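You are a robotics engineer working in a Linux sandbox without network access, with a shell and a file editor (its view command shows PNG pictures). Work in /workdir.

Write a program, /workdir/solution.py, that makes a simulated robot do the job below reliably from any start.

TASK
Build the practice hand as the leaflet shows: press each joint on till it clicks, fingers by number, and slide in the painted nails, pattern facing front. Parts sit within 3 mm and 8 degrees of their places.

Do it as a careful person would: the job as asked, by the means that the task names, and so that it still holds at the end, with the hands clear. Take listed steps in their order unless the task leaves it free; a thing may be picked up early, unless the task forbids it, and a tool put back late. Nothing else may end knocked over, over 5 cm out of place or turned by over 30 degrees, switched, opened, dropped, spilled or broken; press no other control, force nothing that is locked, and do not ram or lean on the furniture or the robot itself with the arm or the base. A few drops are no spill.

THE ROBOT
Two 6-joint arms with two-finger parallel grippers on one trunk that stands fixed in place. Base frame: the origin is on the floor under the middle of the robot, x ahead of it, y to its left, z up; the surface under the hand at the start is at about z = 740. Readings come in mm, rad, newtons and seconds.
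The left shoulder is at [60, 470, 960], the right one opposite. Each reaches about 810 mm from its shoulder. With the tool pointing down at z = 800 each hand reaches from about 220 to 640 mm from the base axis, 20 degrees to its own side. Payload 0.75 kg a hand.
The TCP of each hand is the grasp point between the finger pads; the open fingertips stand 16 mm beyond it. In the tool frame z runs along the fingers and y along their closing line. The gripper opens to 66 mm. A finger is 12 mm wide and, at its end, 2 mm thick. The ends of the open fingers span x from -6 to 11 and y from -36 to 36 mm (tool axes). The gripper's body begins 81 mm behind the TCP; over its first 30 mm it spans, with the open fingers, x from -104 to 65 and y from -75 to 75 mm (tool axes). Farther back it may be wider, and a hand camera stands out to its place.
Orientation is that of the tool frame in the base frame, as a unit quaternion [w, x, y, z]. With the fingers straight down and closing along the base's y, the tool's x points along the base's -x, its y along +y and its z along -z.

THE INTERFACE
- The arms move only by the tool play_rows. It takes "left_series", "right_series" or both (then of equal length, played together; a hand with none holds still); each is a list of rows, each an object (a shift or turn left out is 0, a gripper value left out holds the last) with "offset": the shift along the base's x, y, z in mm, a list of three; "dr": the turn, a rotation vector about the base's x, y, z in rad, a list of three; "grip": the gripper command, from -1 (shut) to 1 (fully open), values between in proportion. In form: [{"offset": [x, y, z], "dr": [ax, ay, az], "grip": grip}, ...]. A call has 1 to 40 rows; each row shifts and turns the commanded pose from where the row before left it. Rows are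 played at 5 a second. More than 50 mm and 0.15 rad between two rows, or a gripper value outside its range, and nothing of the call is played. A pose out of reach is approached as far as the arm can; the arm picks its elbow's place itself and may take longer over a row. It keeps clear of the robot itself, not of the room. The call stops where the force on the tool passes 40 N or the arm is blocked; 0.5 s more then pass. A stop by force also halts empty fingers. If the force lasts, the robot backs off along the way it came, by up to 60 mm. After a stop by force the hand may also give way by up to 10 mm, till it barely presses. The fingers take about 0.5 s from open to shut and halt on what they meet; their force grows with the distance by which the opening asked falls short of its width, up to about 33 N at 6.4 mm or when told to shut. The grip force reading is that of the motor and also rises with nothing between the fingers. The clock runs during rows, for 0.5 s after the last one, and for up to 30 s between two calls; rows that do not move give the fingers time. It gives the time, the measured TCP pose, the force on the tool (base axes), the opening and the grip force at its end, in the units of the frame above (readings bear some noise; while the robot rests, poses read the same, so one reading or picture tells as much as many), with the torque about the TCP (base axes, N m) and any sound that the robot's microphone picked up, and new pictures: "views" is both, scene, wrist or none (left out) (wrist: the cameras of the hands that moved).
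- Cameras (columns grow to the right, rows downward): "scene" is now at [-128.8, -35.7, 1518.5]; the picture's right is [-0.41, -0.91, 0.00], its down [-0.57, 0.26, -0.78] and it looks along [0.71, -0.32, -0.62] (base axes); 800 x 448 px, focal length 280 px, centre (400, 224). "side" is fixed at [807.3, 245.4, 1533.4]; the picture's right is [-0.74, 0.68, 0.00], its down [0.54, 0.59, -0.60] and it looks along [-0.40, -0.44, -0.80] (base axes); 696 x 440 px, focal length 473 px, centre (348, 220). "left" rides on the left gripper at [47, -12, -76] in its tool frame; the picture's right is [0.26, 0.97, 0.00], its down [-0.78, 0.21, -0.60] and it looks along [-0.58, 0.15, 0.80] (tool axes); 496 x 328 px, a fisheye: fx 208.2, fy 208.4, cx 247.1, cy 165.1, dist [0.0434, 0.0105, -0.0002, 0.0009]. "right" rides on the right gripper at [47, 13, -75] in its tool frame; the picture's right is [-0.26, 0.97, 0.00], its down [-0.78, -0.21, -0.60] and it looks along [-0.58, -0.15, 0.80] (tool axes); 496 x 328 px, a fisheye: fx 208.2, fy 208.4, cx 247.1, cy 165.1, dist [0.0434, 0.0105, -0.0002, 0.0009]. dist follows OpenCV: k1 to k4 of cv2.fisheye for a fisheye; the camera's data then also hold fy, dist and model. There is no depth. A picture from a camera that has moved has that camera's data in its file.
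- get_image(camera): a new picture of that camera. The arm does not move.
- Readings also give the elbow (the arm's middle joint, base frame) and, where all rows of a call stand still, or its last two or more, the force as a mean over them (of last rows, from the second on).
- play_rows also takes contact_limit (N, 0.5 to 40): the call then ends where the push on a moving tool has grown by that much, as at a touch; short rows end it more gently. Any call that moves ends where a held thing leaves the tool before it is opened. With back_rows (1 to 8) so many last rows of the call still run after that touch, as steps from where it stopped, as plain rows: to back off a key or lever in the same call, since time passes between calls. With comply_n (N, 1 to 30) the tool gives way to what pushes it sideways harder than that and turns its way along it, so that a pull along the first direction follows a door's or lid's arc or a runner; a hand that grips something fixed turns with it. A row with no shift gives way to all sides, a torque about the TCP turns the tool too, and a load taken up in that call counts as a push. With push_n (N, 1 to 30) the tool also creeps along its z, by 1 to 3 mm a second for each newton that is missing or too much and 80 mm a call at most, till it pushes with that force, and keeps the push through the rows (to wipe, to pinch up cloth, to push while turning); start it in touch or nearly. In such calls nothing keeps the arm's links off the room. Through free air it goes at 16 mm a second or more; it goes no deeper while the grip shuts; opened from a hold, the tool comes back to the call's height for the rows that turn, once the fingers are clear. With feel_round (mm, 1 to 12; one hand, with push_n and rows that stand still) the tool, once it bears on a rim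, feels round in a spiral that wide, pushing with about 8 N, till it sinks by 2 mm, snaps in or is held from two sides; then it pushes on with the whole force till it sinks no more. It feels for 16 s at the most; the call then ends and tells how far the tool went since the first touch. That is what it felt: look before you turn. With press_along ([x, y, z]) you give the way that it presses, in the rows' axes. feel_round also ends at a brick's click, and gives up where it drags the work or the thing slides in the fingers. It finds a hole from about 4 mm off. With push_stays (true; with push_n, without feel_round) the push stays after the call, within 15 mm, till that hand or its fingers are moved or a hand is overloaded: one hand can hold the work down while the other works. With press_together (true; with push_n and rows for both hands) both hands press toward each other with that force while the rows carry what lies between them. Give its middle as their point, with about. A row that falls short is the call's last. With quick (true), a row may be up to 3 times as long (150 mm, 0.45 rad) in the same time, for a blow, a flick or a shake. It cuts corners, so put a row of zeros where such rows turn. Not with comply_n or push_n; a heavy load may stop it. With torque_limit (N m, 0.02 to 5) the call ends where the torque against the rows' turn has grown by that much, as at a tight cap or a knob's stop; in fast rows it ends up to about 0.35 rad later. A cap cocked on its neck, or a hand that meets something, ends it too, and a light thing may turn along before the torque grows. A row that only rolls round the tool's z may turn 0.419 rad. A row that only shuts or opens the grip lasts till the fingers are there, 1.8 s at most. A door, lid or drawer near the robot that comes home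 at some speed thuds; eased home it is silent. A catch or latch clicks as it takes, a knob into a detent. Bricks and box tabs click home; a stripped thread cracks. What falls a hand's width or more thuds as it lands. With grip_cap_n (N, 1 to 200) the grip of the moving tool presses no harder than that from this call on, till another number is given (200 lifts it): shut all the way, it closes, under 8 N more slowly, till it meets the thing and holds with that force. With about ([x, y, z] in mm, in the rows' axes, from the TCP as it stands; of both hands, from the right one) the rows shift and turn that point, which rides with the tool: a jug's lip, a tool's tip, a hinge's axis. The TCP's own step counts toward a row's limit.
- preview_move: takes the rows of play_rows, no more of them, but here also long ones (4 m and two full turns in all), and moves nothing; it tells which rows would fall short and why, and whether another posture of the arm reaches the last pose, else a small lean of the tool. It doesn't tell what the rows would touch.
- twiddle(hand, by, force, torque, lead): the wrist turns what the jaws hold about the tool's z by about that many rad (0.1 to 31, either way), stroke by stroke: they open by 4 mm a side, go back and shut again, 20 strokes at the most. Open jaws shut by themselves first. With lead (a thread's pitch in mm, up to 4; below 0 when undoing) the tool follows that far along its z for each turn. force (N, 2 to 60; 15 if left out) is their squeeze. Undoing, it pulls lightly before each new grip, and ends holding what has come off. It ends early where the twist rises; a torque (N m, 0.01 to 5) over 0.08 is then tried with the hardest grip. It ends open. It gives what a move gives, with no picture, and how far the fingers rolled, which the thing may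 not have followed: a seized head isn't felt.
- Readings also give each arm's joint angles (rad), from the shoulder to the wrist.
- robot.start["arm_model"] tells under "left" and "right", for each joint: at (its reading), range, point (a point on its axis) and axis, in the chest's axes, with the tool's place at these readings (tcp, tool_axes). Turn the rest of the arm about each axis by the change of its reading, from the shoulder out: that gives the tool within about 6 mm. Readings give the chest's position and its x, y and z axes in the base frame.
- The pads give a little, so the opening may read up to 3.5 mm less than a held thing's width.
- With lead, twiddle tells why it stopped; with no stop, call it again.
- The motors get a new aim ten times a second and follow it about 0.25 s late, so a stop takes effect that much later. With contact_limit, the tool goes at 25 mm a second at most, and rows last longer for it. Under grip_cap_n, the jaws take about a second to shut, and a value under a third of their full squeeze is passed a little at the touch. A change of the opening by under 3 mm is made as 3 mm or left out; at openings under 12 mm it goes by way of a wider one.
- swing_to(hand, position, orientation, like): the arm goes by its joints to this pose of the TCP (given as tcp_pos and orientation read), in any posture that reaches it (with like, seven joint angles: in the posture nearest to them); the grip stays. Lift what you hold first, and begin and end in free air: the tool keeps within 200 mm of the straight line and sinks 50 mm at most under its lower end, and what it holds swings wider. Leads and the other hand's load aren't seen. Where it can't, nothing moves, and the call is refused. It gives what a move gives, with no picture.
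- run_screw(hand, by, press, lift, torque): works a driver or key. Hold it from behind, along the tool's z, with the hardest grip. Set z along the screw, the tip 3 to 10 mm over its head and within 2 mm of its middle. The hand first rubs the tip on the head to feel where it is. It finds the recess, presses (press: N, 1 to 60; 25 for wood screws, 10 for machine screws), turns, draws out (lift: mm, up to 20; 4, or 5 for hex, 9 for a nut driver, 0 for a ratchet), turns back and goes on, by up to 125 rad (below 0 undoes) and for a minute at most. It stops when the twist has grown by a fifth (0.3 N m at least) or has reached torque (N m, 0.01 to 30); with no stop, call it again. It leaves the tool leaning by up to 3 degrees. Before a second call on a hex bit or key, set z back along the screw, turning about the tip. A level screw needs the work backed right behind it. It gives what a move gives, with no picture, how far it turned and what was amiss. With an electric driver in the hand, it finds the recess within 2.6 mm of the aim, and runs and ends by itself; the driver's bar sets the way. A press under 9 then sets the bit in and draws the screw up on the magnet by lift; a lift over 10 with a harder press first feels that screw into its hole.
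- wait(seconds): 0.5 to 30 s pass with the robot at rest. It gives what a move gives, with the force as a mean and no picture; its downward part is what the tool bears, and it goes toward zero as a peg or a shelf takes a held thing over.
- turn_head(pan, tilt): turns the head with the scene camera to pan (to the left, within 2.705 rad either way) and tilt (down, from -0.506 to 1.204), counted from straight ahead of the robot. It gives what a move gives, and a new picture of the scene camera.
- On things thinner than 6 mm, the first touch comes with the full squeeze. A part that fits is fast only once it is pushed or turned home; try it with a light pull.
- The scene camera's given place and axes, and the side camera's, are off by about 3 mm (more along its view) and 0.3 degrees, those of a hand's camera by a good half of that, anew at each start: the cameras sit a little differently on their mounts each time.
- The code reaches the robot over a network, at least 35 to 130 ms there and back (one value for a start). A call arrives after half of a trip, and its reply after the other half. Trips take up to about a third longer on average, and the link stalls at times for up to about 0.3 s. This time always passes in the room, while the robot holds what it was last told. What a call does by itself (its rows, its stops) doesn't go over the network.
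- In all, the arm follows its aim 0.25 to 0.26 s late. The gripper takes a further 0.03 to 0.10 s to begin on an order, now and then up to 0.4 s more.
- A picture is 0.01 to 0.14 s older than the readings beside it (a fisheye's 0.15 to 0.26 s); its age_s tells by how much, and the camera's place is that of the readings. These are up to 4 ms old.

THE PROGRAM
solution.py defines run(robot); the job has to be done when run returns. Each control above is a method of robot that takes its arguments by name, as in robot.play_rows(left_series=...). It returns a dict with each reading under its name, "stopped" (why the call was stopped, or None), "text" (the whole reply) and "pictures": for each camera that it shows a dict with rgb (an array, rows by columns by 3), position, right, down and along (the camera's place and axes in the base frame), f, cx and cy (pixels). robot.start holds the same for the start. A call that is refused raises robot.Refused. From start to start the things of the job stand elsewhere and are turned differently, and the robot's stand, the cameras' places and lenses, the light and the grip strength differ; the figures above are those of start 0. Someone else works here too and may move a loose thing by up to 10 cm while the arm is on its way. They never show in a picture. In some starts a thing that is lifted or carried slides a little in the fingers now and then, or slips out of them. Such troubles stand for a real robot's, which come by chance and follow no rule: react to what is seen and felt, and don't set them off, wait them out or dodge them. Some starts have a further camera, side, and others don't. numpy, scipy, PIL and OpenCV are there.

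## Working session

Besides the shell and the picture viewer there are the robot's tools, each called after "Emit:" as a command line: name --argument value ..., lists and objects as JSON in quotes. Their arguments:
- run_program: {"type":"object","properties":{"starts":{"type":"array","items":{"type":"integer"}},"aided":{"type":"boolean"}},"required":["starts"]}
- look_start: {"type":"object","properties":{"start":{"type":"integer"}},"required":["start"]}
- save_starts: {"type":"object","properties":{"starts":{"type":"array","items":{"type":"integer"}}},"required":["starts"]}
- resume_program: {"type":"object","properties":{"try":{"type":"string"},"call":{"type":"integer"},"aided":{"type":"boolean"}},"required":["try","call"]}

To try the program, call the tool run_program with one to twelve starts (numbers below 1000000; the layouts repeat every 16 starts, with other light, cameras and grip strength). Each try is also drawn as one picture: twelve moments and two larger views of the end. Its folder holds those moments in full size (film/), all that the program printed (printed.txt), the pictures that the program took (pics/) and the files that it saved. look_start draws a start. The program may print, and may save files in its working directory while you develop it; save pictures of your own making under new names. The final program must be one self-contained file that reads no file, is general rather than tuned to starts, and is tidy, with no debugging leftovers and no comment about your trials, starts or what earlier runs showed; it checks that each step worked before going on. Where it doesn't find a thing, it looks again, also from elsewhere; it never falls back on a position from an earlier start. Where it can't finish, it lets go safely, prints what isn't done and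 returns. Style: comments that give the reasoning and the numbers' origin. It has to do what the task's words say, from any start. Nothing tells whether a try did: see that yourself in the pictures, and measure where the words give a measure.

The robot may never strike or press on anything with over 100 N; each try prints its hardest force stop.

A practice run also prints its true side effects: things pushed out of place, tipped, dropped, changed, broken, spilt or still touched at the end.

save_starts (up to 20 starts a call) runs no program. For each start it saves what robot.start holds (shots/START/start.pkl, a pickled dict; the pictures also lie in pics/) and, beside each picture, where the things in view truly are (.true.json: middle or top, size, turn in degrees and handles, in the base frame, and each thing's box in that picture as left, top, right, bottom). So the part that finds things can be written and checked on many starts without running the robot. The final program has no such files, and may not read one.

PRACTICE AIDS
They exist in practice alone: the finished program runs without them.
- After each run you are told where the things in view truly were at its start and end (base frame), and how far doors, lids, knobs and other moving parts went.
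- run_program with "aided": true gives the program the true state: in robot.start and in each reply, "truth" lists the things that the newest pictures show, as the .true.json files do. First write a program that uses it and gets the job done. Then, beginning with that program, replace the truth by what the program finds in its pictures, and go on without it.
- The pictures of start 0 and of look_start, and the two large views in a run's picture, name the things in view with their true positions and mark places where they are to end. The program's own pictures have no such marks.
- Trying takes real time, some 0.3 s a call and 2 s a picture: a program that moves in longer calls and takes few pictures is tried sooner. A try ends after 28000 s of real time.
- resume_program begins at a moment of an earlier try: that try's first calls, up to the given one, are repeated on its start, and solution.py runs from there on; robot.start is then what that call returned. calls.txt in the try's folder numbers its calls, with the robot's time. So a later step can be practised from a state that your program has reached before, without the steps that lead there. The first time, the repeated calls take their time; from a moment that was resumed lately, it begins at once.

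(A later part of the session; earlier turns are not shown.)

```bash
cd /workdir; cat src/a_math.py src/b_shapes.py src/c_vision.py
```

```text
import functools
import itertools

import cv2
import numpy as np
from scipy.linalg import block_diag
from scipy.spatial.transform import Rotation

# ---------------------------------------------------------------- poses
# A pose is a 4 x 4 matrix in mm; the helpers also take stacks of them.

X, Y, Z = 0, 1, 2
UP = np.array([0., 0., 1.])
rad = np.radians
norm = np.linalg.norm


def turn(axis, angle):
    angle = np.asarray(angle, float)
    pose = np.zeros(angle.shape + (4, 4))
    i, j = (axis + 1) % 3, (axis + 2) % 3
    pose[..., 3, 3] = pose[..., axis, axis] = 1
    pose[..., i, i] = pose[..., j, j] = np.cos(angle)
    pose[..., j, i] = np.sin(angle)
    pose[..., i, j] = -np.sin(angle)
    return pose


def shift(x=0., y=0., z=0.):
    place = np.stack(np.broadcast_arrays(x, y, z), -1)
    pose = np.tile(np.eye(4), place.shape[:-1] + (1, 1))
    pose[..., :3, 3] = place
    return pose


def inv(pose):
    back = pose.copy()
    back[..., :3, :3] = np.swapaxes(pose[..., :3, :3], -1, -2)
    back[..., :3, 3:] = -back[..., :3, :3] @ pose[..., :3, 3:]
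    return back


def apply(pose, points):
    return np.asarray(points) @ pose[:3, :3].T + pose[:3, 3]


def apply_each(poses, point):
    return poses[:, :3, :3] @ point + poses[:, :3, 3]


def unit(vectors):
    return vectors / (norm(vectors, axis=-1, keepdims=True) + 1e-12)


def twist(six):
    """The pose made of a shift and a rotation vector."""
    pose = shift(*six[:3])
    pose[:3, :3] = Rotation.from_rotvec(six[3:]).as_matrix()
    return pose


def untwist(pose):
    return np.concatenate([pose[..., :3, 3], Rotation.from_matrix(pose[..., :3, :3]).as_rotvec()], -1)


def step_between(a, b):
    """Shift and turn from pose a to pose b, in the axes that both are given in."""
    return np.r_[b[:3, 3] - a[:3, 3], untwist(b @ inv(a))[3:]]


def stepped(pose, six):
    moved = twist(np.r_[0, 0, 0, six[3:]]) @ pose
    moved[:3, 3] = pose[:3, 3] + six[:3]
    return moved


def leaning(azimuth, tilt, roll=0.):
    """Tool turned from straight down by tilt toward azimuth; at roll 0 its camera is on the low side."""
    return turn(Z, rad(azimuth)) @ turn(Y, np.pi - rad(tilt)) @ turn(Z, rad(roll))


def grid(*axes):
    """All combinations of the given values, one flat array for each axis."""
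    return [a.ravel() for a in np.meshgrid(*axes, indexing='ij')]


# ---------------------------------------------------------------- kinematics
# Link lengths and limits are those of robot.start["arm_model"]; the left arm
# is the right one with joints 1, 4 and 6 counted the other way round.

SIDE = {'right': 1, 'left': -1}
UPPER_ARM, FOREARM, HAND, ELBOW_KINK = 305.9, 300.0, 199.6, 0.1957
# Limits for planning: joint 3 stops 0.3 rad short of a straight elbow and joint 5
# 0.3 rad short of a straight wrist, where rows could flip the posture.
LOWEST = np.array([-1.5, -1.5, ELBOW_KINK + 0.3, -2.4, 0.3, -2.85])
HIGHEST = np.array([2.2, 1.19, 2.8, 2.4, 2.1, 2.85])


def shoulder(hand):
    return np.array([60., -470. * SIDE[hand], 960.])


def links(hand, q):
    """Poses of shoulder, elbow, wrist and tool for joint angles q."""
    q = np.moveaxis(np.asarray(q, float), -1, 0)
    side = SIDE[hand]
    base = shift(*shoulder(hand)) @ turn(Z, side * q[0])
    elbow = base @ turn(Y, q[1] + ELBOW_KINK) @ shift(z=UPPER_ARM)
    wrist = elbow @ turn(Y, q[2] - ELBOW_KINK) @ shift(z=FOREARM) @ turn(Z, side * q[3])
    return base, elbow, wrist, wrist @ turn(Y, q[4]) @ turn(Z, side * q[5]) @ shift(z=HAND)


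def forward(hand, q):
    return links(hand, q)[3]


def inverse(hand, pose, longest=UPPER_ARM + FOREARM):
    """Joint angles with the elbow up and the wrist bent; the wrist stops short at longest from the shoulder."""
    side = SIDE[hand]
    wrist = pose[..., :3, 3] - HAND * pose[..., :3, 2] - shoulder(hand)
    span = np.minimum(norm(wrist, axis=-1), longest)
    azimuth = np.arctan2(wrist[..., Y], wrist[..., X])
    pitch = np.arccos(unit(wrist)[..., Z])

    def corner(near, far):
        return np.arccos(np.clip((near ** 2 + span ** 2 - far ** 2) / (2 * near * span), -1, 1))

    upper, lower = pitch - corner(UPPER_ARM, FOREARM), pitch + corner(FOREARM, UPPER_ARM)
    rest = turn(Y, -lower) @ turn(Z, -azimuth) @ pose
    return np.stack([side * azimuth, upper - ELBOW_KINK, lower - upper + ELBOW_KINK,
                     side * np.arctan2(rest[..., 1, 2], rest[..., 0, 2]),
                     np.arccos(np.clip(rest[..., 2, 2], -1, 1)),
                     side * np.arctan2(rest[..., 2, 1], -rest[..., 2, 0])], -1)


def spare(q):
    """How far (rad) the nearest joint is from its planning limit."""
    return np.minimum(q - LOWEST, HIGHEST - q).min(-1)


def jacobian(hand, q, point=(0, 0, 0)):
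    """Shift and turn, in base axes, of a point of the tool for each joint."""
    base, elbow, wrist, tool = links(hand, q)
    side = SIDE[hand]
    axes = np.array([side * UP, base[:3, Y], base[:3, Y], side * wrist[:3, Z], wrist[:3, Y], side * tool[:3, Z]])
    pivots = np.array([m[:3, 3] for m in (base, base, elbow, wrist, wrist, wrist)])
    return np.c_[np.cross(axes, apply(tool, point) - pivots), axes].T


# ---------------------------------------------------------------- shapes

# Typical colours of the surfaces. They only decide which colour difference marks an edge.
PAINT = {'skin': (200, 150, 118), 'white': (205, 203, 200), 'board': (72, 84, 92), 'table': (145, 145, 150),
         'black': (55, 53, 55), 'steel': (105, 108, 112), 'green': (110, 150, 110), 'hole': (30, 25, 22),
         'robot': (32, 32, 33), 'room': (170, 168, 168), 'grey': (165, 167, 170), 'orange': (190, 80, 45),
         'blue': (75, 135, 185), 'pink': (190, 85, 135), 'purple': (90, 45, 135)}
INK = {name: i for i, name in enumerate(PAINT)}


class Solid:
    """A convex solid lofted through rings of equally many points."""

    def __init__(self, rings, paint, ends=(True, True), drawn=True):
        rings = np.array(rings, float)
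        self.rings, self.paint, self.drawn = rings, INK[paint], drawn
        self.points = rings.reshape(-1, 3)
        self.middle = (self.points.min(0) + self.points.max(0)) / 2
        self.radius = norm(self.points - self.middle, axis=1).max()
        ahead = np.roll(rings, -1, 1)
        caps = [np.cross(rings[i] - rings[i].mean(0), ahead[i] - rings[i].mean(0)).sum(0) for i in (0, -1)]
        normals = unit(np.vstack([np.cross(ahead[1:] - rings[:-1], rings[1:] - ahead[:-1]).reshape(-1, 3),
                                  -caps[0], caps[1]]))
        self.normals = normals * np.sign(normals[-1] @ (rings[-1].mean(0) - rings[0].mean(0)))
        self.offsets = (self.points @ self.normals.T).max(0)
        # An edge is two points and the two faces that meet there. An end that
        # merges into another solid has no rim.
        corner = np.arange(len(self.points)).reshape(rings.shape[:2])
        face = corner[:-1]
        cap = np.full((1, rings.shape[1]), face.size)
        around = np.stack([corner, np.roll(corner, -1, 1), np.vstack([cap, face]), np.vstack([face, cap + 1])], -1)
        along = np.stack([corner[:-1], corner[1:], np.roll(face, 1, 1), face], -1)
        around = around[(0 if ends[0] else 1):(None if ends[1] else -1)]
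        self.edges = np.vstack([around.reshape(-1, 4), along.reshape(-1, 4)])

    def outline(self, eye):
        """The edges between a face that looks at the eye and one that looks away."""
        facing = self.normals @ eye > self.offsets
        return self.edges[(facing[self.edges[:, 2]] != facing[self.edges[:, 3]]) & self.drawn, :2]

    def hit(self, eye, rays):
        """How far each ray goes till it enters the solid."""
        depth = np.full(len(rays), np.inf)
        to_middle = self.middle - eye
        ahead = rays @ to_middle
        near = np.nonzero((to_middle @ to_middle - ahead ** 2 < self.radius ** 2) & (ahead > -self.radius))[0]
        if len(near):
            slope = rays[near] @ self.normals.T
            entering = slope <= -1e-9
            cut = (self.offsets - self.normals @ eye) / np.where(entering, slope, np.maximum(slope, 1e-9))
            first, last = np.where(entering, cut, -np.inf).max(1), np.where(entering, np.inf, cut).min(1)
            depth[near] = np.where((first < last) & (first > 0), first, np.inf)
        return depth

    def distance(self, points):
        """A lower bound of each point's distance; below 0 inside."""
        return (points @ self.normals.T - self.offsets).max(-1)

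    def cloud(self, pitch):
        """Points on the surface, about pitch apart."""
        rings = np.concatenate([self.rings[:1].mean(1, keepdims=True) + 0 * self.rings[:1], self.rings,
                                self.rings[-1:].mean(1, keepdims=True) + 0 * self.rings[:1]])
        for _ in range(2):
            rings = np.concatenate([np.linspace(a, b, int(norm(b - a, axis=1).max() / pitch) + 2)
                                    for a, b in zip(rings, rings[1:])])
            rings = np.swapaxes(np.concatenate([rings, rings[:, :1]], 1), 0, 1)
        points = rings.reshape(-1, 3)
        return points[np.unique(np.round(points / pitch), axis=0, return_index=True)[1]]


class Mark:
    """A patch of another colour on a surface; its corners go anticlockwise, seen from outside."""

    def __init__(self, points, normal, inner, outer, closed=True):
        self.points = np.array(points, float)
        self.normal = np.broadcast_to(np.array(normal, float), self.points.shape)
        self.inner, self.outer = INK[inner], INK[outer]
        corner = np.arange(len(self.points))
        self.edges = np.c_[corner, np.roll(corner, -1)][:None if closed else -1]

    def outline(self, eye):
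        return self.edges[((unit(eye - self.points) * self.normal).sum(1) > 0.25)[self.edges[:, 0]]]


class Frame:
    """Something with a pose in its parent's axes and, mostly, shapes."""

    def __init__(self, pose, parent=None, shapes=()):
        self.pose, self.parent, self.shapes = pose, parent, list(shapes)
        self.solids = [shape for shape in self.shapes if isinstance(shape, Solid)]
        self.clouds = {}
        self.home = None    # the pose that it keeps near to, while it is held or fast on its parent

    def cloud(self, pitch):
        """Points on its solids, leaving out those as large as the board."""
        if pitch not in self.clouds:
            self.clouds[pitch] = np.vstack([solid.cloud(pitch) for solid in self.solids if solid.radius < 250])
        return self.clouds[pitch]

    def world(self):
        return self.pose if self.parent is None else self.parent.world() @ self.pose

    def chain(self):
        return [self] + (self.parent.chain() if self.parent else [])

    def attach(self, parent):
        """Rides with another parent from now on, without moving."""
        pose = self.world()
        self.pose, self.parent = (pose if parent is None else inv(parent.world()) @ pose), parent


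def oval(width, depth, z, power=2., x=0., count=24):
    angle = (np.arange(count) + 0.5) * 2 * np.pi / count
    ring = np.c_[np.cos(angle), np.sin(angle)]
    # The corners stand out a little, so that the polygon is as wide as the oval on average.
    ring = np.sign(ring) * np.abs(ring) ** (2 / power) * [width / 2, depth / 2] / np.cos(np.pi / count) ** 0.66
    return np.c_[ring + [x, 0], np.full(count, z)]


def dovetail(front, back, depth, z, x=0., y=0., inset=0.):
    """The keyed cross-section of all pegs and holes: wide side to the front."""
    a, b, d = front / 2 - 1.3 * inset, back / 2 - 0.75 * inset, depth / 2 - inset
    return np.array([[-a, -d, z], [a, -d, z], [b, d, z], [-b, d, z]]) + [x, y, 0]


def oblong(x0, x1, y0, y1, z):
    return [[x0, y0, z], [x1, y0, z], [x1, y1, z], [x0, y1, z]]


def block(x0, x1, y0, y1, z0, z1, paint, drawn=True):
    return Solid([oblong(x0, x1, y0, y1, z0), oblong(x0, x1, y0, y1, z1)], paint, drawn=drawn)


# The kit. Each part's origin is the middle of its foot, with z up and y to the back.
# The sizes are those of the product, measured in close pictures of its parts.
COLOUR = {1: 'grey', 2: 'orange', 3: 'blue', 4: 'pink', 5: 'purple'}    # of label and nail, from the leaflet
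FINGER_LENGTH = {1: 27.8, 2: 43.7, 3: 52.5, 4: 47.7, 5: 34.6}           # without the peg
PALM_SEAT = {1: (-73.2, 0., 52.1), **{n: ((n - 3.5) * 25.5, 0., 85.1) for n in (2, 3, 4, 5)}}
POCKET = shift(0, -4.1, 14)                                             # a nail's seat in its tip
PEG_HEIGHT, BOARD_THICKNESS = 9., 8.
HOLDERS = [(110. + 40 * k, y, 0.) for y in (-68., -5.) for k in range(5)]
RACK_SLOTS = [(110. + 40 * k, 62., 2.) for k in range(5)]


def peg(x, z):
    return Solid([dovetail(9, 5.1, 6.4, z + up, x, 0, inset) for up, inset in ((0, 0), (7.2, 0), (PEG_HEIGHT, 0.9))], 'white')


def board_shapes():
    holders = [Solid([dovetail(7.8, 3.9, 5.1, z, x, y) for z in (2.5, 6.1)], 'white', ends=(False, True))
               for x, y, _ in HOLDERS]
    holders.append(block(-178.4, -162.4, 40, 50, 0, 10, 'white', drawn=False))    # the palm's
    return [block(-900, 900, -500, 600, -30, -BOARD_THICKNESS, 'table', drawn=False),
            block(-299.1, 299.1, -104.8, 104.3, -BOARD_THICKNESS, 0, 'board'),
            block(93.2, 287, 53.1, 73, 0, 11.6, 'white')] + holders


def stand_shapes():
    return [Solid([oval(d, d, z, count=48) for d, z in ((114.5, 0), (114.5, 15.1), (109.6, 17))], 'black'),
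            Solid([dovetail(23.2, 12, 10.5, z, inset=inset) for z, inset in ((17, 0), (58, 0), (60, 1.5))], 'steel')]


def cuff_shapes():
    rings = [oval(57.1 - inset, 41.3 - inset, z, 2.24, count=36) for z, inset in ((0, 1.8), (1.8, 0), (20, 0), (21.7, 1.8))]
    return [Solid(rings, 'green'), Mark(dovetail(25.2, 16.3, 12.5, 21.7), UP, 'hole', 'green')]


def label(x, y, z, radius, n, bend=1e4):
    """The numbered dot on a front that curves back with the radius bend."""
    angle = np.arange(20) * np.pi / 10
    round_by = radius * np.cos(angle) / bend
    points = np.c_[x + bend * np.sin(round_by), y + bend * (1 - np.cos(round_by)), z + radius * np.sin(angle)]
    return Mark(points, np.c_[np.sin(round_by), -np.cos(round_by), 0 * angle], COLOUR[n] if n > 1 else 'white', 'skin')


def palm_shapes():
    rings = [oval(*ring, count=32) for ring in (
        (54, 36.9, 0, 2), (56.2, 37.3, 11.4, 2), (91, 31.6, 41.3, 3.6), (100.6, 27, 62.4, 4.4),
        (102.6, 25.2, 81.7, 4.4), (99.7, 21.4, 85.1, 4.4))]
    ball = [oval(32.1, 29.4, 21.8, x=-33.9), oval(21.6, 20.5, 38.4, x=-67), oval(20.7, 19.8, 52.1, x=-73.2)]
    return ([Solid(rings[1:], 'skin', ends=(False, True)), Solid(rings[:2], 'skin', ends=(True, False)),
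             Solid(ball, 'skin', ends=(False, True)), label(-62.2, -13.6, 38.2, 5.9, 1)]
            + [peg(x, z) for x, _, z in PALM_SEAT.values()]
            + [label(PALM_SEAT[n][0], -13.8, 74.6, 5.9, n) for n in (2, 3, 4, 5)])


def socket():
    return Mark(dovetail(11.3, 7, 7.6, 0)[::-1], -UP, 'hole', 'skin')


def finger_shapes(n):
    length = FINGER_LENGTH[n]
    return [Solid([oval(18.5, 17.8, 0, 2.15), oval(17.7, 16.6, length, 2.15)], 'skin'), peg(0, length), socket(),
< truncated lines 343-366 >
...[2] > 2))
            for strip in ((-5.9, -4.75, -2), (-2, 0, 2), (2, 4.75, 5.9))]


def jaw_shapes(side):
    """A jaw is a pointed wedge; its pad lies at y = 0. The sizes are from its silhouettes."""
    rings = [oblong(x0, x1, 0, side * thick, z) for z, x0, x1, thick in (
        (-81, -28, 29, 29), (-52, -28, 29, 27), (-15, -15, 17, 14), (5, -5.5, 11, 5.8), (16, 0.5, 7.5, 2))]
    return [Solid(rings[:3], 'robot', drawn=False), Solid(rings[2:], 'robot', drawn=False)]


# ---------------------------------------------------------------- fitting shapes to pictures

def edge_probes():
    """For each pair of paints, the mix of R, G and B that rises from the second to the first.

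    Hue is used where it differs, as shadows leave it alone. Where neither hue nor
    brightness differs much, the edge's sign is open and it counts for little.
    """
    colours = np.array(list(PAINT.values()), float)
    bright = colours.mean(1)
    hue = colours / bright[:, None]
    by_hue = hue[:, None] - hue[None]
    by_light = np.log(bright[:, None] / bright[None])
    coloured = norm(by_hue, axis=2) > 0.25
    vague = ~coloured & (np.abs(by_light) <= 0.3)
    return np.where(coloured[..., None], unit(by_hue), np.where(vague, 1, np.sign(by_light))[..., None] / 3), vague


PROBE, VAGUE = edge_probes()
GAMMA = 1.4    # undoes enough of the tone curve that bright things measure no wider than they are


def camera_pose(picture):
    u, _, v = np.linalg.svd(np.c_[picture['right'], picture['down'], picture['along']])
    pose = shift(*picture['position'])
    pose[:3, :3] = u @ v
    return pose


class View:
    """A picture, the frame of its camera and the bodies that are expected in it."""

    def __init__(self, picture, frame, bodies):
        self.image = picture['rgb'].astype(np.float32)
        self.frame, self.bodies = frame, list(bodies)
        self.focal = np.array([picture['f'], picture.get('fy', picture['f'])])
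        self.centre = np.array([picture['cx'], picture['cy']])
        self.fisheye = picture.get('dist')

    def bend(self, angle):
        return np.polyval(np.r_[self.fisheye[::-1], 1], angle ** 2)

    def project(self, points):
        """Pixels of points that are given in the camera's axes."""
        if self.fisheye is None:
            return self.centre + self.focal * points[:, :2] / np.maximum(points[:, 2:], 1)
        aside = np.hypot(points[:, X], points[:, Y]) + 1e-9
        angle = np.arctan2(aside, points[:, Z])
        return self.centre + self.focal * points[:, :2] * (angle * self.bend(angle) / aside)[:, None]

    def pixels(self, points):
        return self.project(apply(inv(self.frame.world()), points))

    def rays(self, pixels):
        flat = (pixels - self.centre) / self.focal
        if self.fisheye is None:
            return unit(np.c_[flat, np.ones(len(flat))])
        angle = radius = norm(flat, axis=1) + 1e-9
        for _ in range(6):
            angle = radius / self.bend(angle)
        return np.c_[flat * (np.sin(angle) / radius)[:, None], np.cos(angle)]

    def inside(self, pixels, margin=4):
        within = ((pixels > margin) & (pixels < np.array(self.image.shape[1::-1]) - 1 - margin)).all(1)
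        # The fisheye's picture is black outside a circle of 235 px.
        return within if self.fisheye is None else within & (norm(pixels - self.centre, axis=1) < 235 - margin)

    def cast(self, rays, bodies=None):
        """Depth, paint and body number of what each ray meets first."""
        camera = self.frame.world()
        depth, paint, owner = np.full(len(rays), 1e4), np.full(len(rays), INK['room']), np.full(len(rays), -1)
        for number, body in enumerate(self.bodies if bodies is None else bodies):
            local = inv(body.world()) @ camera
            turned = rays @ local[:3, :3].T
            for solid in body.solids:
                reach = solid.hit(local[:3, 3], turned)
                nearer = reach < depth
                depth[nearer], paint[nearer], owner[nearer] = reach[nearer], solid.paint, number
        return depth, paint, owner

    def outline(self, bodies, gap=3.):
        """Points some px apart on the visible edges of bodies, with normals and the paints on both sides."""
        found = []
        for number, body in enumerate(bodies):
            seen = inv(self.frame.world()) @ body.world()
            eye = inv(seen)[:3, 3]
            for shape in body.shapes:
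                edges = shape.outline(eye)
                if not len(edges):
                    continue
                start, end = shape.points[edges[:, 0]], shape.points[edges[:, 1]]
                length = self.focal[0] * np.arccos(np.clip((unit(start - eye) * unit(end - eye)).sum(1), -1, 1))
                length = np.minimum(length, np.sqrt(60 * length))    # long straight edges need few points
                run = np.r_[0, np.cumsum(length)]
                pitch = np.clip(run[-1] / 16, 1, gap)
                at = np.arange(pitch / 2, run[-1], pitch)
                edge = np.searchsorted(run, at) - 1
                local = start[edge] + (end - start)[edge] * ((at - run[edge]) / length[edge])[:, None]
                paints = (shape.inner, shape.outer) if isinstance(shape, Mark) else (-1, -1)
                found.append((local, apply(seen, local), unit((end - start)[edge]) @ seen[:3, :3].T,
                              np.tile([number, self.bodies.index(body), *paints], (len(at), 1))))
        if not found:
            return None
        local, point, tangent, tag = map(np.concatenate, zip(*found))
        keep = self.inside(self.project(point)) & (point[:, Z] > 10) & (norm(point, axis=1) > 30)
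        local, point, tangent, tag = local[keep], point[keep], tangent[keep], tag[keep]
        pixel, distance = self.project(point), norm(point, axis=1)
        normal = unit(self.project(point + 0.01 * tangent) - pixel)[:, ::-1] * [1, -1]
        rays = np.vstack([unit(point), self.rays(pixel + 1.2 * normal), self.rays(pixel - 1.2 * normal)])
        depth, paint, owner = (a.reshape(3, -1) for a in self.cast(rays))
        mark = tag[:, 2] >= 0
        inner, outer = np.where(mark, tag[:, 2], paint[1]), np.where(mark, tag[:, 3], paint[2])
        keep = depth[0] > distance - np.where(mark, 1.5, 0.3)
        # Leave out what grazes something in front, and edges between equal paints.
        in_front = (owner[1:] != tag[:, 1]) & (depth[1:] < distance - 6)
        keep &= ~(in_front & (paint[1:] != INK['table']) & (paint[1:] != INK['board'])).any(0)
        keep &= (inner != outer) | (np.abs(depth[1] - depth[2]) > 12) & (inner == INK['skin'])
        if not keep.any():
            return None
        own = owner[1:] == tag[:, 1]
        outward = np.where(own[0] == own[1], np.sign(depth[1] - depth[2]), own[1] * 2 - 1) * ~mark
        found = {'local': local, 'pixel': pixel, 'normal': normal, 'body': tag[:, 0], 'outward': outward,
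                 'doubt': np.hypot(1, 0.4 * self.focal[0] / distance),    # the shapes are true to about 0.2 mm
                 'probe': PROBE[inner, outer], 'vague': VAGUE[inner, outer]}
        return {name: values[keep] for name, values in found.items()}

    def find_edges(self, outline, reach):
        """Offset along each normal (px) of the best edge within reach, and how much it counts."""
        offsets = np.arange(-reach - 1.5, reach + 1.6, 0.5)
        normal = outline['normal'][:, None]
        across = outline['pixel'][:, None] + normal * offsets[:, None]
        colour = sum(cv2.remap(self.image, (across + k * normal[..., ::-1] * [1, -1]).astype(np.float32), None,
                               cv2.INTER_CUBIC, borderMode=cv2.BORDER_REPLICATE) for k in (-1, 0, 1)) / 3
        level = np.maximum(colour.mean((1, 2)), 1)[:, None]
        colour = np.maximum(colour, 1) ** GAMMA
        signal = (colour * outline['probe'][:, None]).sum(2) / colour.mean((1, 2))[:, None]
        slope = (signal[:, 4:] + signal[:, 3:-1] - signal[:, 1:-3] - signal[:, :-4]) / (2 * GAMMA) * level / (level + 25)
        slope = np.where(outline['vague'][:, None], np.abs(slope), slope)
        middle, offsets = slope[:, 1:-1], offsets[3:-3]
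        peak = (middle >= slope[:, :-2]) & (middle > slope[:, 2:])
        score = peak * np.minimum(middle, 0.15 + 0.2 * middle) * np.exp(-0.5 * (offsets / reach) ** 2)
        best = score.argmax(1)
        before, top, after = (slope[np.arange(len(best)), best + k] for k in range(3))
        weight = np.clip((top - 0.025) / 0.06, 0, 1) * (score.max(1) > 0) * np.where(outline['vague'], 0.3, 1)
        offset = offsets[best] + 0.25 * (before - after) / np.minimum(before - 2 * top + after, -1e-9)
        return np.where(weight > 0, offset, 0), weight

    def best_shift(self, outline, reach):
        """The shift of the whole outline (px) that lays it on the most edges."""
        stride = 2 if reach > 12 else 1
        image = cv2.GaussianBlur(self.image, (0, 0), 0.6 + 0.6 * stride)
        level = cv2.blur(image.mean(2), (7, 7))[..., None] + 25
        slopes = np.dstack([cv2.Sobel(image, cv2.CV_32F, *d) / level for d in ((1, 0), (0, 1))]) * (1 + stride) / 6
        slopes = np.pad(slopes, ((reach, reach), (reach, reach), (0, 0)))
        steps = np.arange(-reach, reach + 1, stride)
        votes = np.zeros((len(steps), len(steps)))
        sure = ~outline['vague']
        for (u, v), normal, probe in zip(np.round(outline['pixel'][sure]).astype(int), outline['normal'][sure],
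                                         outline['probe'][sure]):
            window = slopes[v:v + 2 * reach + 1:stride, u:u + 2 * reach + 1:stride]
            votes += np.clip(window @ np.outer(normal, probe).ravel(), -0.05, 0.12)
        votes -= 0.1 * max(votes.max(), 1e-6) * (steps ** 2 + steps[:, None] ** 2) / reach ** 2
        row, column = np.unravel_index(votes.argmax(), votes.shape)
        return steps[[column, row]]

    def equations(self, outline, bodies, goal, frames):
        """How each outline point moves with each frame's pose and each body's swelling; how far its goal is (px)."""
        camera = self.frame.world()
        placed = np.array([body.world() for body in bodies])[outline['body']]
        world = np.einsum('nij,nj->ni', placed[:, :3, :3], outline['local']) + placed[:, :3, 3]
        point = apply(inv(camera), world)
        pixel, normal = self.project(point), outline['normal']
        slope = np.stack([((self.project(point + 0.01 * e) - pixel) * normal).sum(1) / 0.01 for e in np.eye(3)], 1)
        slope = slope @ camera[:3, :3].T
        columns = []
        for frame in frames:
            sign = np.array([(frame in body.chain()) - (frame in self.frame.chain()) for body in bodies])
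            pose = frame.world()
            columns.append(np.c_[slope @ pose[:3, :3], np.cross(world - pose[:3, 3], slope) @ pose[:3, :3]]
                           * sign[outline['body'], None])
        columns.append(np.eye(len(bodies))[outline['body']] * outline['outward'][:, None])
        return np.hstack(columns), ((goal - pixel) * normal).sum(1)


def spread(mm, degrees, axes=np.eye(4)):
    """Inverse covariance of a pose that is known to so many mm and degrees (one number or one for each axis).

    With axes, the pose itself, the numbers count in its parent's axes instead of its own.
    """
    turned = np.kron(np.eye(2), axes[:3, :3])
    return turned.T @ np.diag(1 / np.r_[np.broadcast_to(mm, 3), rad(np.broadcast_to(degrees, 3))] ** 2) @ turned


def sliding(mm, degrees):
    """What is known of a thing that may have slid and turned so far on a level top."""
    return spread((mm, mm, 0.02), (0.02, 0.02, degrees))


class Fit:
    """Moves frames till the outlines of bodies lie on the edges in the views.

    free gives each frame that may move the inverse covariance of its present pose, or of its home. Blur
    makes a body look some 0.3 px wider or narrower; that is fitted too, or it would pass for distance.
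    """

    def __init__(self, views, bodies, free, reaches=(5, 3, 2), search=0):
        self.frames, self.bodies = list(free), list(bodies)
        before = [frame.pose if frame.home is None else frame.home for frame in self.frames]
        prior = block_diag(*free.values(), np.eye(len(bodies)) / 0.3 ** 2)
        self.swelling = np.zeros(len(bodies))
        for stage, reach in enumerate(reaches):
            matches = []
            for view in views:
                outline = view.outline(self.bodies)
                if outline:
                    if search and not stage:
                        outline['pixel'] += view.best_shift(outline, search)
                    offset, weight = view.find_edges(outline, reach)
                    matches.append((view, outline, outline['pixel'] + outline['normal'] * offset[:, None], weight))
            for k in range(5):
                self.normal = prior.copy()
                pull = -prior @ np.concatenate([untwist(inv(b) @ f.pose) for b, f in zip(before, self.frames)]
                                               + [self.swelling])
                scale = max(0.45, 0.3 * reach * 0.7 ** k)    # px; wider misses count less and less
                self.hits, self.tried = np.zeros((2, len(self.bodies)))
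                self.misses = []    # px, of the edges that were found
                for view, outline, goal, weight in matches:
                    slopes, miss = view.equations(outline, self.bodies, goal, self.frames)
                    miss -= self.swelling[outline['body']] * outline['outward']
                    doubt = scale * outline['doubt']
                    trust = weight / (2 * doubt) ** 2 / (1 + (miss / doubt) ** 2 * bool(k or stage))
                    self.normal += (slopes.T * trust) @ slopes
                    pull += slopes.T @ (trust * miss)
                    sure = ~outline['vague']
                    self.misses += list(miss[sure & (weight > 0)])
                    np.add.at(self.tried, outline['body'], sure)
                    np.add.at(self.hits, outline['body'], sure & (weight > 0) & (np.abs(miss) < 0.8 * outline['doubt']))
                change = np.linalg.solve(self.normal, pull)
                self.swelling += change[6 * len(free):]
                for frame, six in zip(self.frames, change[:6 * len(free)].reshape(-1, 6)):
                    frame.pose = frame.pose @ twist(six)

    def share(self, body=None):
        """The part of a body's outline (or of all) that lies on edges."""
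        pick = slice(None) if body is None else self.bodies.index(body)
        return np.sum(self.hits[pick]) / max(np.sum(self.tried[pick]), 1)

    def merit(self):
        """For comparing guesses: the outline that is found less that which isn't."""
        return 2 * self.hits.sum() - self.tried.sum()

    def information(self, frame):
        i = 6 * self.frames.index(frame)
        return np.linalg.inv(np.linalg.inv(self.normal)[i:i + 6, i:i + 6])
```

```bash
cd /workdir; sed -n 190,227p src/b_shapes.py; cat src/d_arm.py src/e_clearance.py
```

```text
    return Mark(dovetail(11.3, 7, 7.6, 0)[::-1], -UP, 'hole', 'skin')


def finger_shapes(n):
    length = FINGER_LENGTH[n]
    return [Solid([oval(18.5, 17.8, 0, 2.15), oval(17.7, 16.6, length, 2.15)], 'skin'), peg(0, length), socket(),
            label(0, -9.3, 0.55 * length, 6, n, bend=9.4)]


def tip_shapes():
    def behind_bed(width, depth, y, z):
        """The part of an oval that lies behind the nail bed, which is flat at y = -2."""
        start = -np.arcsin(((2 + y) / (depth / 2)) ** (2.7 / 2))
        angle = np.linspace(start, np.pi - start, 15)
        ring = np.c_[np.cos(angle), np.sin(angle)]
        return np.c_[np.sign(ring) * np.abs(ring) ** (2 / 2.7) * [width / 2, depth / 2] + [0, y], np.full(15, z)]

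    return [Solid([oval(*ring, 2.7) for ring in ((17.2, 16.9, 0), (17.8, 17.5, 11), (18.4, 17.5, 23.4))], 'skin'),
            Solid([behind_bed(*ring) for ring in ((18.4, 17.5, 0, 23.4), (17, 16.4, 0, 29), (13.7, 12.4, 0.3, 33),
                                                  (8.6, 6.9, 0.6, 35.3))], 'skin', ends=(False, True)), socket(),
            Mark(np.roll(oblong(-7.1, 7.1, -6.2, -3.5, 23.4), 1, 0), (0, -0.6, 0.8), 'hole', 'skin', False)]


def nail_shapes(n):
    """A shell that is hollow behind, in three strips; its foot is rounded and its free end tapers."""
    def section(x):
        foot, top = {5.9: (3.9, 21.5), 4.75: (0.7, 38)}.get(abs(x), (0, 38))
        return [[x, 1.6 * (x / 6) ** 2 + y, z] for y, z in ((-0.95, foot), (-0.65, foot), (-0.65, top), (-0.95, top))]

    return [Solid([section(x) for x in strip], COLOUR[n], (strip[0] < -2, strip[2] > 2))
            for strip in ((-5.9, -4.75, -2), (-2, 0, 2), (2, 4.75, 5.9))]


def jaw_shapes(side):
    """A jaw is a pointed wedge; its pad lies at y = 0. The sizes are from its silhouettes."""
    rings = [oblong(x0, x1, 0, side * thick, z) for z, x0, x1, thick in (
        (-81, -28, 29, 29), (-52, -28, 29, 27), (-15, -15, 17, 14), (5, -5.5, 11, 5.8), (16, 0.5, 7.5, 2))]
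    return [Solid(rings[:3], 'robot', drawn=False), Solid(rings[2:], 'robot', drawn=False)]


# ---------------------------------------------------------------- one arm

OPEN, FULL_SQUEEZE = 66., 200
# Dead band of each joint (rad): how far its aim has to turn back before it follows. These
# lie at the low end of the measured bands, since too much would overshoot. Joint 2 carries
# the arm, so its band is given for a reach of 500 mm and grows with the reach.
BAND = np.array([9, 21, 13, 3.5, 3, 10]) / 1000
# Stiffness of the joints (N mm a rad), from pressing on the table.
STIFFNESS = np.array([240, 240, 240, 150, 150, 150]) * 1000.
STILL = [np.zeros(6)] * 3    # after three such rows the arm is within 0.2 mm of its rest
# What the calibration may find: joint offsets, sag of joints 2, 3 and 5, the
# shoulder's shift and turn, and the camera's shift and turn on its mount.
TOLERANCES = np.r_[0.03, 0.03, 0.03, 0.08, 0.04, 0.04, 0.015, 0.015, 0.015, 6, 6, 6, 0.008, 0.008, 0.002,
                   1.5, 1.5, 1.5, 0.004, 0.004, 0.004]


class Trouble(Exception):
    """A step that didn't work out; it may be tried anew."""


class Stopped(Trouble):
    """The robot ended a move early."""


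class Arm:
    """Moves an arm in true coordinates, which its camera teaches it."""

    def __init__(self, robot, hand):
        self.robot, self.hand = robot, hand
        self.slack = np.zeros(6)          # where each aim stands in its dead band, from -0.5 to 0.5
        self.aim = None                   # the joints' aims, while the tool bears on something
        self.bands = BAND.copy()
        self.errors = np.zeros(len(TOLERANCES))
        self.sightings = []
        self.correction = np.eye(4)       # what the last picture showed beyond the calibration
        self.tool = Frame(np.eye(4))
        self.camera = Frame(np.eye(4), self.tool)
        self.jaws = [Frame(np.eye(4), self.tool, jaw_shapes(side)) for side in (1, -1)]
        self.casts = []
        self.clicked = False
        self.squeeze = FULL_SQUEEZE
        self.take(robot.start)
        self.mount = inv(self.read) @ camera_pose(robot.start['pictures'][hand])
        self.camera.pose = self.mount

    def take(self, reply):
        """Takes over the readings of a reply."""
        w, x, y, z = reply[self.hand + '_orientation']
        self.read = shift(*reply[self.hand + '_tcp_pos'])
        self.read[:3, :3] = Rotation.from_quat([x, y, z, w]).as_matrix()
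        self.q = np.delete(reply[self.hand + '_joint angles'], 2)
        self.width = reply[self.hand + '_gripper_width']
        self.force = np.array(reply[self.hand + '_wrist_force'])
        self.reply = reply
        self.tool.pose = self.correction @ self.modelled(self.q, self.read, self.errors)
        for jaw, side in zip(self.jaws, (1, -1)):
            jaw.pose = shift(y=side * self.width / 2)

    # Calibration

    def joint_errors(self, q, errors):
        """True minus read joint angles; the sag follows each link's lever."""
        upper, lower = np.sin(q[..., 1] + ELBOW_KINK), np.sin(q[..., 1] + q[..., 2])
        wrist = np.sin(q[..., 1] + q[..., 2] + q[..., 4] * np.cos(q[..., 3]))
        none = 0 * upper
        return errors[:6] + np.stack([none, errors[6] * (upper + 0.6 * lower - 1.3), errors[7] * (lower - 0.9), none,
                                      errors[8] * (wrist - 0.5), none], -1)

    def base_error(self, errors):
        at = shift(*shoulder(self.hand))
        return at @ twist(errors[9:15]) @ inv(at)

    def modelled(self, q, read, errors):
        true = forward(self.hand, q + self.joint_errors(q, errors))
        return self.base_error(errors) @ true @ inv(forward(self.hand, q)) @ read

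    def pose_at(self, q):
        """The true pose of the tool at these joint readings."""
        return self.base_error(self.errors) @ forward(self.hand, q + self.joint_errors(q, self.errors))

    def joints_for(self, pose, *longest):
        """The joint readings at which the tool truly has this pose."""
        true = inverse(self.hand, inv(self.base_error(self.errors)) @ pose, *longest)
        return true - self.joint_errors(true, self.errors)

    def learn(self, information):
        """Adds the pose in which a picture showed the camera to the calibration."""
        seen = self.camera.world()
        # The calibration leaves about 0.5 mm and 0.2 degrees, however sharp a picture is.
        floor = np.linalg.inv(spread(0.5, 0.2))
        weight = np.linalg.cholesky(np.linalg.inv(np.linalg.inv(information) + floor)).T
        self.sightings = [s for s in self.sightings if norm(s[0] - self.q) > 0.15][-60:]
        self.sightings.append((self.q, self.read, inv(seen @ inv(self.camera.pose)), self.camera.pose, weight))
        q, read, back, mount, weights = map(np.array, zip(*self.sightings))

        def misses(errors):
            off = back @ self.modelled(q, read, errors) @ self.mount @ twist(errors[15:]) @ inv(mount)
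            return np.einsum('nij,nj->ni', weights, untwist(off))

        for _ in range(3 if len(q) < 10 else 1):
            miss = misses(self.errors)
            slopes = np.stack([(misses(self.errors + 0.01 * e) - miss) / 0.01 for e in np.diag(TOLERANCES)], -1)
            trust = 1 / (1 + (miss ** 2).sum(1) / 30 * (len(q) > 4))
            normal = np.einsum('nia,n,nib->ab', slopes, trust, slopes) + np.eye(len(TOLERANCES))
            pull = np.einsum('nia,n,ni->a', slopes, trust, miss) + self.errors / TOLERANCES
            self.errors = self.errors - TOLERANCES * np.linalg.solve(normal, pull)
        self.uncertainty = np.linalg.inv(normal)
        self.camera.pose = self.mount @ twist(self.errors[15:])
        self.tool.pose = seen @ inv(self.camera.pose)
        self.believe()

    def believe(self):
        """Keeps the tool's pose as pictures have just shown it for the moves near here."""
        self.correction = self.tool.pose @ inv(self.modelled(self.q, self.read, self.errors))

    # Motion

    def at(self, point):
        return apply(self.tool.pose, point)

    def band(self, q):
        reach = norm((forward(self.hand, q)[:3, 3] - shoulder(self.hand))[:2])
        return self.bands * [1, reach / 500, 1, 1, 1, 1]

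    def play(self, steps, opening=None, **options):
        """Plays rows of shift and turn."""
        if self.aim is not None:
            self.aim = inverse(self.hand, functools.reduce(stepped, steps, forward(self.hand, self.aim)))
        rows = [{'offset': np.round(s[:3], 3).tolist(), 'dr': np.round(s[3:], 5).tolist()} for s in steps]
        if opening is not None:    # the jaws get 0.4 s before the arm moves
            rows = [{'grip': float(np.clip(2 * opening / OPEN - 1, -1, 1))}, {'offset': [0, 0, 0]}] + rows
        for first in range(0, len(rows), 40):
            reply = self.robot.play_rows(**{self.hand + '_series': rows[first:first + 40]}, **options)
            self.take(reply)
            self.clicked |= any(line.startswith('heard') and ('snap' in line or 'click' in line)
                                for line in reply['text'].split('\n'))
            if reply['stopped'] or 'out of reach' in reply['text']:
                self.slack, self.aim = np.zeros(6), None
                raise Stopped('the %s hand was stopped: %s' % (self.hand, reply['stopped'] or 'out of reach'))

    def follow(self, path, pace=1., **options):
        """Goes along straight lines in joint space through the given joint angles."""
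        if not len(path):
            return
        aims, now, self.aim = [self.q + self.slack * self.band(self.q)], self.q, None
        for q in path:
            band = self.band(q)
            slack = np.clip(self.slack + 6 * (q - now) / band, -0.5, 0.5)
            aims += [aims[-1] + (slack - self.slack) * band + 0.02 * (q - now), q + slack * band]
            now, self.slack = q, slack
        fine = np.concatenate([np.linspace(a, b, 30)[:-1] for a, b in zip(aims, aims[1:])] + [aims[-1:]])
        poses = forward(self.hand, fine)
        # A row may be 50 mm and 0.15 rad long; the joints, too, are kept to small steps.
        cost = np.max([norm(np.diff(poses[:, :3, 3], axis=0), axis=1) / 44,
                       norm(untwist(poses[1:] @ inv(poses[:-1]))[:, 3:], axis=1) / 0.13,
                       np.abs(np.diff(fine, axis=0)).max(1) / 0.16], 0) / pace
        run = np.r_[0, np.cumsum(cost + 1e-9)]
        # The first and last rows are half as long, to start and stop softly.
        count = int(run[-1]) + 2
        at = np.r_[0, (np.arange(count - 1) + 0.5) / (count - 1), 1] * run[-1]
        poses = forward(self.hand, np.stack([np.interp(at, run, column) for column in fine.T], 1))
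        # The farther the arm reaches, the lower it hangs: 0.038 mm a mm, measured.
        poses[:, Z, 3] += 0.038 * norm((poses[:, :3, 3] - shoulder(self.hand))[:, :2], axis=1)
        if np.abs(now - self.q).max() > 0.4:
            self.correction = np.eye(4)    # it only holds near the posture of its picture
        self.play([step_between(a, b) for a, b in zip(poses, poses[1:])] + STILL, **options)

    def line_to(self, pose):
        """Joint angles along a straight line from the tool to a true pose."""
        step = step_between(self.tool.pose, pose)
        count = int(max(norm(step[:3]) / 15, norm(step[3:]) / 0.1)) + 1
        path = self.joints_for(np.array([stepped(self.tool.pose, step * k / count) for k in range(count + 1)]))
        return path[1:] - path[0] + self.q

    def glide(self, pose, pace=0.4, **options):
        self.follow(self.line_to(pose), pace, **options)

    def command_for(self, by, point):
        """The shift to ask for so that a point of the tool shifts by so much, and each joint's share of it.

        The aim isn't turned for this: turns come out some 5 mrad off, shifts don't.
        """
        slopes, band = jacobian(self.hand, self.q, point), self.band(self.q)
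        joints_per_mm = np.linalg.inv(slopes)[:, :3]
        step = np.array(by, float)
        for _ in range(400):
            asked = joints_per_mm @ step
            lost = np.clip(asked, (-0.5 - self.slack) * band, (0.5 - self.slack) * band)
            step += 0.3 * (by - slopes[:3] @ (asked - lost))
        return step, asked - lost, lost / band

    def nudge(self, by, point=(0, 0, 0)):
        """Shifts a point of the tool, allowing for the joints' dead bands; returns what adapt learns from."""
        step, turned, taken_up = self.command_for(by, point)
        before, count = self.q, int(norm(step) / 6) + 1
        self.slack = self.slack + taken_up
        self.play([np.r_[step / count, 0, 0, 0]] * count + STILL)
        return turned, self.q - before, taken_up

    def adapt(self, meant, turned, taken_up):
        """Learns from how far the three large joints turned in a nudge through free air."""
        way = np.sign(meant) * [1, 1, 1, 0, 0, 0]
        # One that hasn't stirred is still short of its band's end; one that turned back shows the band's width.
        stuck = (np.abs(turned) < 0.0005) & (np.abs(meant) > 0.0007)
        self.slack = self.slack - 0.15 * way * stuck
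        wider = (0.4 * (meant - turned) * way + 0.12 * self.bands * np.abs(way) * stuck) * (np.abs(taken_up) > 0.8)
        self.bands = np.clip(self.bands + wider, 0.7 * BAND, 1.6 * BAND)

    def lower(self, point, place, within, shares=(0.3, 0.35, 0.45, 0.55, 1)):
        """Brings a point of the tool down to a true place in free air, mending its sideways miss on the way.

        Joint 2 has the widest dead band, and going down in steps never turns it back.
        """
        for attempt in range(2):
            if attempt:
                self.nudge(place - self.at(point) + 11 * UP, point)
            for share in shares:
                miss = place - self.at(point)
                if share == 1 and miss[Z] > -0.5 and norm(miss[:2]) < within:
                    break
                self.adapt(*self.nudge([miss[X], miss[Y], min(share * miss[Z], -0.8)], point))
            if norm((place - self.at(point))[:2]) < 1.5 * within:
                break

    def brace(self):
        """From here on the tool may be held up by something, so its aim is kept track of."""
        self.aim, self.anchor = self.q + self.slack * self.band(self.q), self.read

    def bear(self, point, force):
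        """Presses a point of the tool with a force on what it touches.

        The joints are springs of about 2 mm a newton in all, so the aim lies far beyond the tool. Each
        gets the lag that its share of the force takes; a plain shift would press askew by 35 degrees.
        """
        if self.aim is None:
            self.brace()
        slopes = jacobian(self.hand, self.q, point)
        self.slack = np.clip(600 * np.linalg.solve(slopes, np.r_[unit(force), 0, 0, 0]), -0.5, 0.5)
        # The tool stays where the work has pushed it, but not turned: a part is a hinge between the pads.
        rest = self.q + np.linalg.solve(slopes, np.r_[0, 0, 0, step_between(self.read, self.anchor)[3:]])
        aim = rest + self.slack * self.band(self.q) + force @ slopes[:3] / STIFFNESS
        poses = forward(self.hand, np.linspace(self.aim, aim, int(np.abs(aim - self.aim).max() / 0.012) + 2))
        self.play([step_between(a, b) for a, b in zip(poses, poses[1:])] + STILL)

    def ease(self, point):
        self.bear(point, np.zeros(3))
        self.aim = None

    def touch_down(self, point):
        """Lowers a point of the tool till it lags 2 mm behind its aim, then lets it rest there with 1 N."""
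        self.brace()
        owed = 0
        for _ in range(12):
            was = self.at(point)[Z]
            self.nudge(-1.5 * UP, point)
            owed = max(0, owed + 1.5 - (was - self.at(point)[Z]))
            if owed > 2:
                break
        self.bear(point, -UP)

    def grip(self, opening, squeeze=None):
        """The squeeze (N) lasts till another is given."""
        if squeeze in (None, self.squeeze):
            return self.play(STILL[:2], opening)
        self.squeeze = squeeze
        self.play(STILL * 2, opening, grip_cap_n=squeeze)

    def picture(self):
        """A picture at rest: the fisheye's are up to 0.26 s old, so the arm first stands still for a row."""
        self.play(STILL[:1], views='wrist')
        return self.reply['pictures'][self.hand]


# ---------------------------------------------------------------- keeping clear

# The hand behind its jaws, in tool axes: rail, camera mount, housing and wrist. The rail is as
# the robot's description gives it; the corners of the next two were felt by touching the table.
HAND_BODY = [block(*box, 'robot') for box in ((-40, 40, -75, 75, -111, -81), (30, 65, -32, 32, -115, -85),
                                              (-104, -40, -25, 25, -145, -96), (-36, 36, -36, 36, -235, -111))]
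FOREARM_BODY = block(-35, 35, -35, 35, -FOREARM, 0, 'robot')
FOREARM_POINTS = FOREARM_BODY.cloud(30)
# Grades of room: beside and under the jaws, beside and under the rest (mm), and the cost of having no more.
GRADES = ((6, 2, 20, 12, 0.), (3.5, 2, 13, 8, 0.3), (2, 1.5, 8, 5, 1.), (0.8, 0.5, 5, 3, 3.), (0, 0, 3, 2, 6.))


@functools.lru_cache(None)
def hand_points(opening, coarse=False):
    """Points on the jaws and on the rest of the hand."""
    jaws = [solid.cloud(pitch * (5 if coarse else 1)) + [0, side * opening / 2, 0]
            for side in (1, -1) for solid, pitch in zip(jaw_shapes(side), (6, 2.5))]
    jaws += [solid.points + [0, side * opening / 2, 0] for side in (1, -1) for solid in jaw_shapes(side)]
    body = [solid.cloud(40 if coarse else 10) for solid in HAND_BODY] + [solid.points for solid in HAND_BODY]
    return np.vstack(jaws), np.vstack(body)


@functools.lru_cache(None)
def arm_points():
    """Points on hand and forearm, close enough together to leave no holes in a relief."""
    return np.vstack([solid.cloud(5) for solid in HAND_BODY]), FOREARM_BODY.cloud(5)


def arm_cloud(arm):
    hand, forearm = arm_points()
    return np.vstack([apply(arm.tool.pose, hand), apply(links(arm.hand, arm.q)[2], forearm)]
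                     + [apply(jaw.world(), jaw.cloud(3)) for jaw in arm.jaws])


class Relief:
    """The height of all that a hand has to keep off, on a grid.

    What is clear of it at one height is clear all the way up, so hands come and go from above.
    """
    CELL, CORNER, SIZE = 1.5, np.array([-50., -700.]), (700, 930)

    def __init__(self, floor, clouds=()):
        self.tops = {0: floor.astype(np.float32)}
        for points in clouds:
            np.maximum.at(self.tops[0].ravel(), self.cells(points), points[:, Z].astype(np.float32))

    @classmethod
    def places(cls):
        rows, columns = grid(*map(np.arange, cls.SIZE))
        return (np.c_[rows, columns] + 0.5) * cls.CELL + cls.CORNER

    def cells(self, points):
        row, column = (np.clip((points[..., k] - self.CORNER[k]) / self.CELL, 0, self.SIZE[k] - 1).astype(np.int32)
                       for k in (X, Y))
        return row * self.SIZE[1] + column

    def top(self, beside):
        """The highest thing within so many mm of each cell."""
        if beside not in self.tops:
            steps = np.arange(-int(beside / self.CELL + 0.5), int(beside / self.CELL + 0.5) + 1) * self.CELL
            self.tops[beside] = cv2.dilate(self.tops[0], np.uint8(np.hypot(steps, steps[:, None]) <= beside + 0.75))
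        return self.tops[beside].ravel()

    def gaps(self, poses, points, besides):
        """For each margin and pose, the least height of points that ride with the pose."""
        found = [np.zeros((len(besides), 0))]
        for first in range(0, len(poses), 500):
            some = poses[first:first + 500].astype(np.float32)
            placed = points.astype(np.float32) @ np.swapaxes(some[:, :3, :3], 1, 2) + some[:, None, :3, 3]
            cells = self.cells(placed)
            found.append([(placed[..., Z] - self.top(beside)[cells]).min(1) for beside in besides])
        return np.hstack(found)

    def cost(self, poses, opening, coarse=False):
        """The cost of each pose of the tool by its grade of room."""
        beside_jaws, under_jaws, beside_body, under_body, costs = np.array(GRADES).T
        if coarse:    # few points need wide margins
            beside_jaws, beside_body = [12] * len(GRADES), [20] * len(GRADES)
        jaws, body = hand_points(opening, coarse)
        clear = ((self.gaps(poses, jaws, beside_jaws) >= under_jaws[:, None])
                 & (self.gaps(poses, body, beside_body) >= under_body[:, None]))
        return np.where(clear, costs[:, None], np.inf).min(0)


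class NoWay(Trouble):
    """Nothing has moved, as no way was found."""


def way_to(arm, pose, relief, load, at_least=0.):
    """Joint angles for going up, and for going across and down to over a pose, as low as is safe but at_least so high.

    load holds the points of what the hand carries; an empty hand opens once it is up.
    """
    points = np.vstack(hand_points(round(arm.width) if len(load) else OPEN, True) + (load,))
    margin = 13    # long moves arrive up to 8 mm off

    def room(q):
        q = np.asarray(q)
        forearm = relief.gaps(links(arm.hand, q)[2], FOREARM_POINTS, [margin])[0]
        return np.minimum(relief.gaps(arm.pose_at(q), points, [margin])[0], forearm)

    def limited(q):
        return np.clip(q, LOWEST - 0.12, HIGHEST + 0.12)

    def rise(start, least):
        """Up till the hand is clear, and as straight as the joints allow; the elbow stays 0.4 rad from straight."""
        q = arm.joints_for(shift(z=least + np.arange(0, 200, 10.)) @ start, 594)
        q = limited(q[:max(1, int(np.cumprod(spare(q) > -0.3).sum()))])
        clear = np.nonzero(room(q) >= margin)[0]
        return q[:clear[0] + 1] if len(clear) else q

    up, down = rise(arm.tool.pose, 0), rise(pose, at_least)
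    up = up - up[0] + arm.q
    # Turning joint 2 back lifts the whole arm; bending joint 3 as well draws it in.
    detours = [np.array([0, -back, bend, 0, 0, 0]) for back, bend in (
        (0, 0), (0.1, 0), (0.22, 0), (0.35, 0.25), (0.5, 0.2), (0.7, 0.6), (1, 0.8))]
    best, best_room = None, 3.
    for a, b in sorted(itertools.product(detours, detours), key=lambda pair: norm(pair[0]) + norm(pair[1])):
        corners = [up[-1], limited(up[-1] + a), limited(down[-1] + b), down[-1]]
        steps = np.vstack([np.linspace(p, q, int(np.abs(q - p).max() / 0.04) + 2) for p, q in zip(corners, corners[1:])])
        least = room(steps).min()
        if least > best_room:
            best, best_room = corners, least
        if least >= min(margin, room([up[-1], down[-1]]).min()) - 2:
            break
    if best is None:
        raise NoWay('there is no clear way for the %s hand' % arm.hand)
    return list(up[1:]), [q for q, before in zip(best[1:], best) if norm(q - before) > 0]
```

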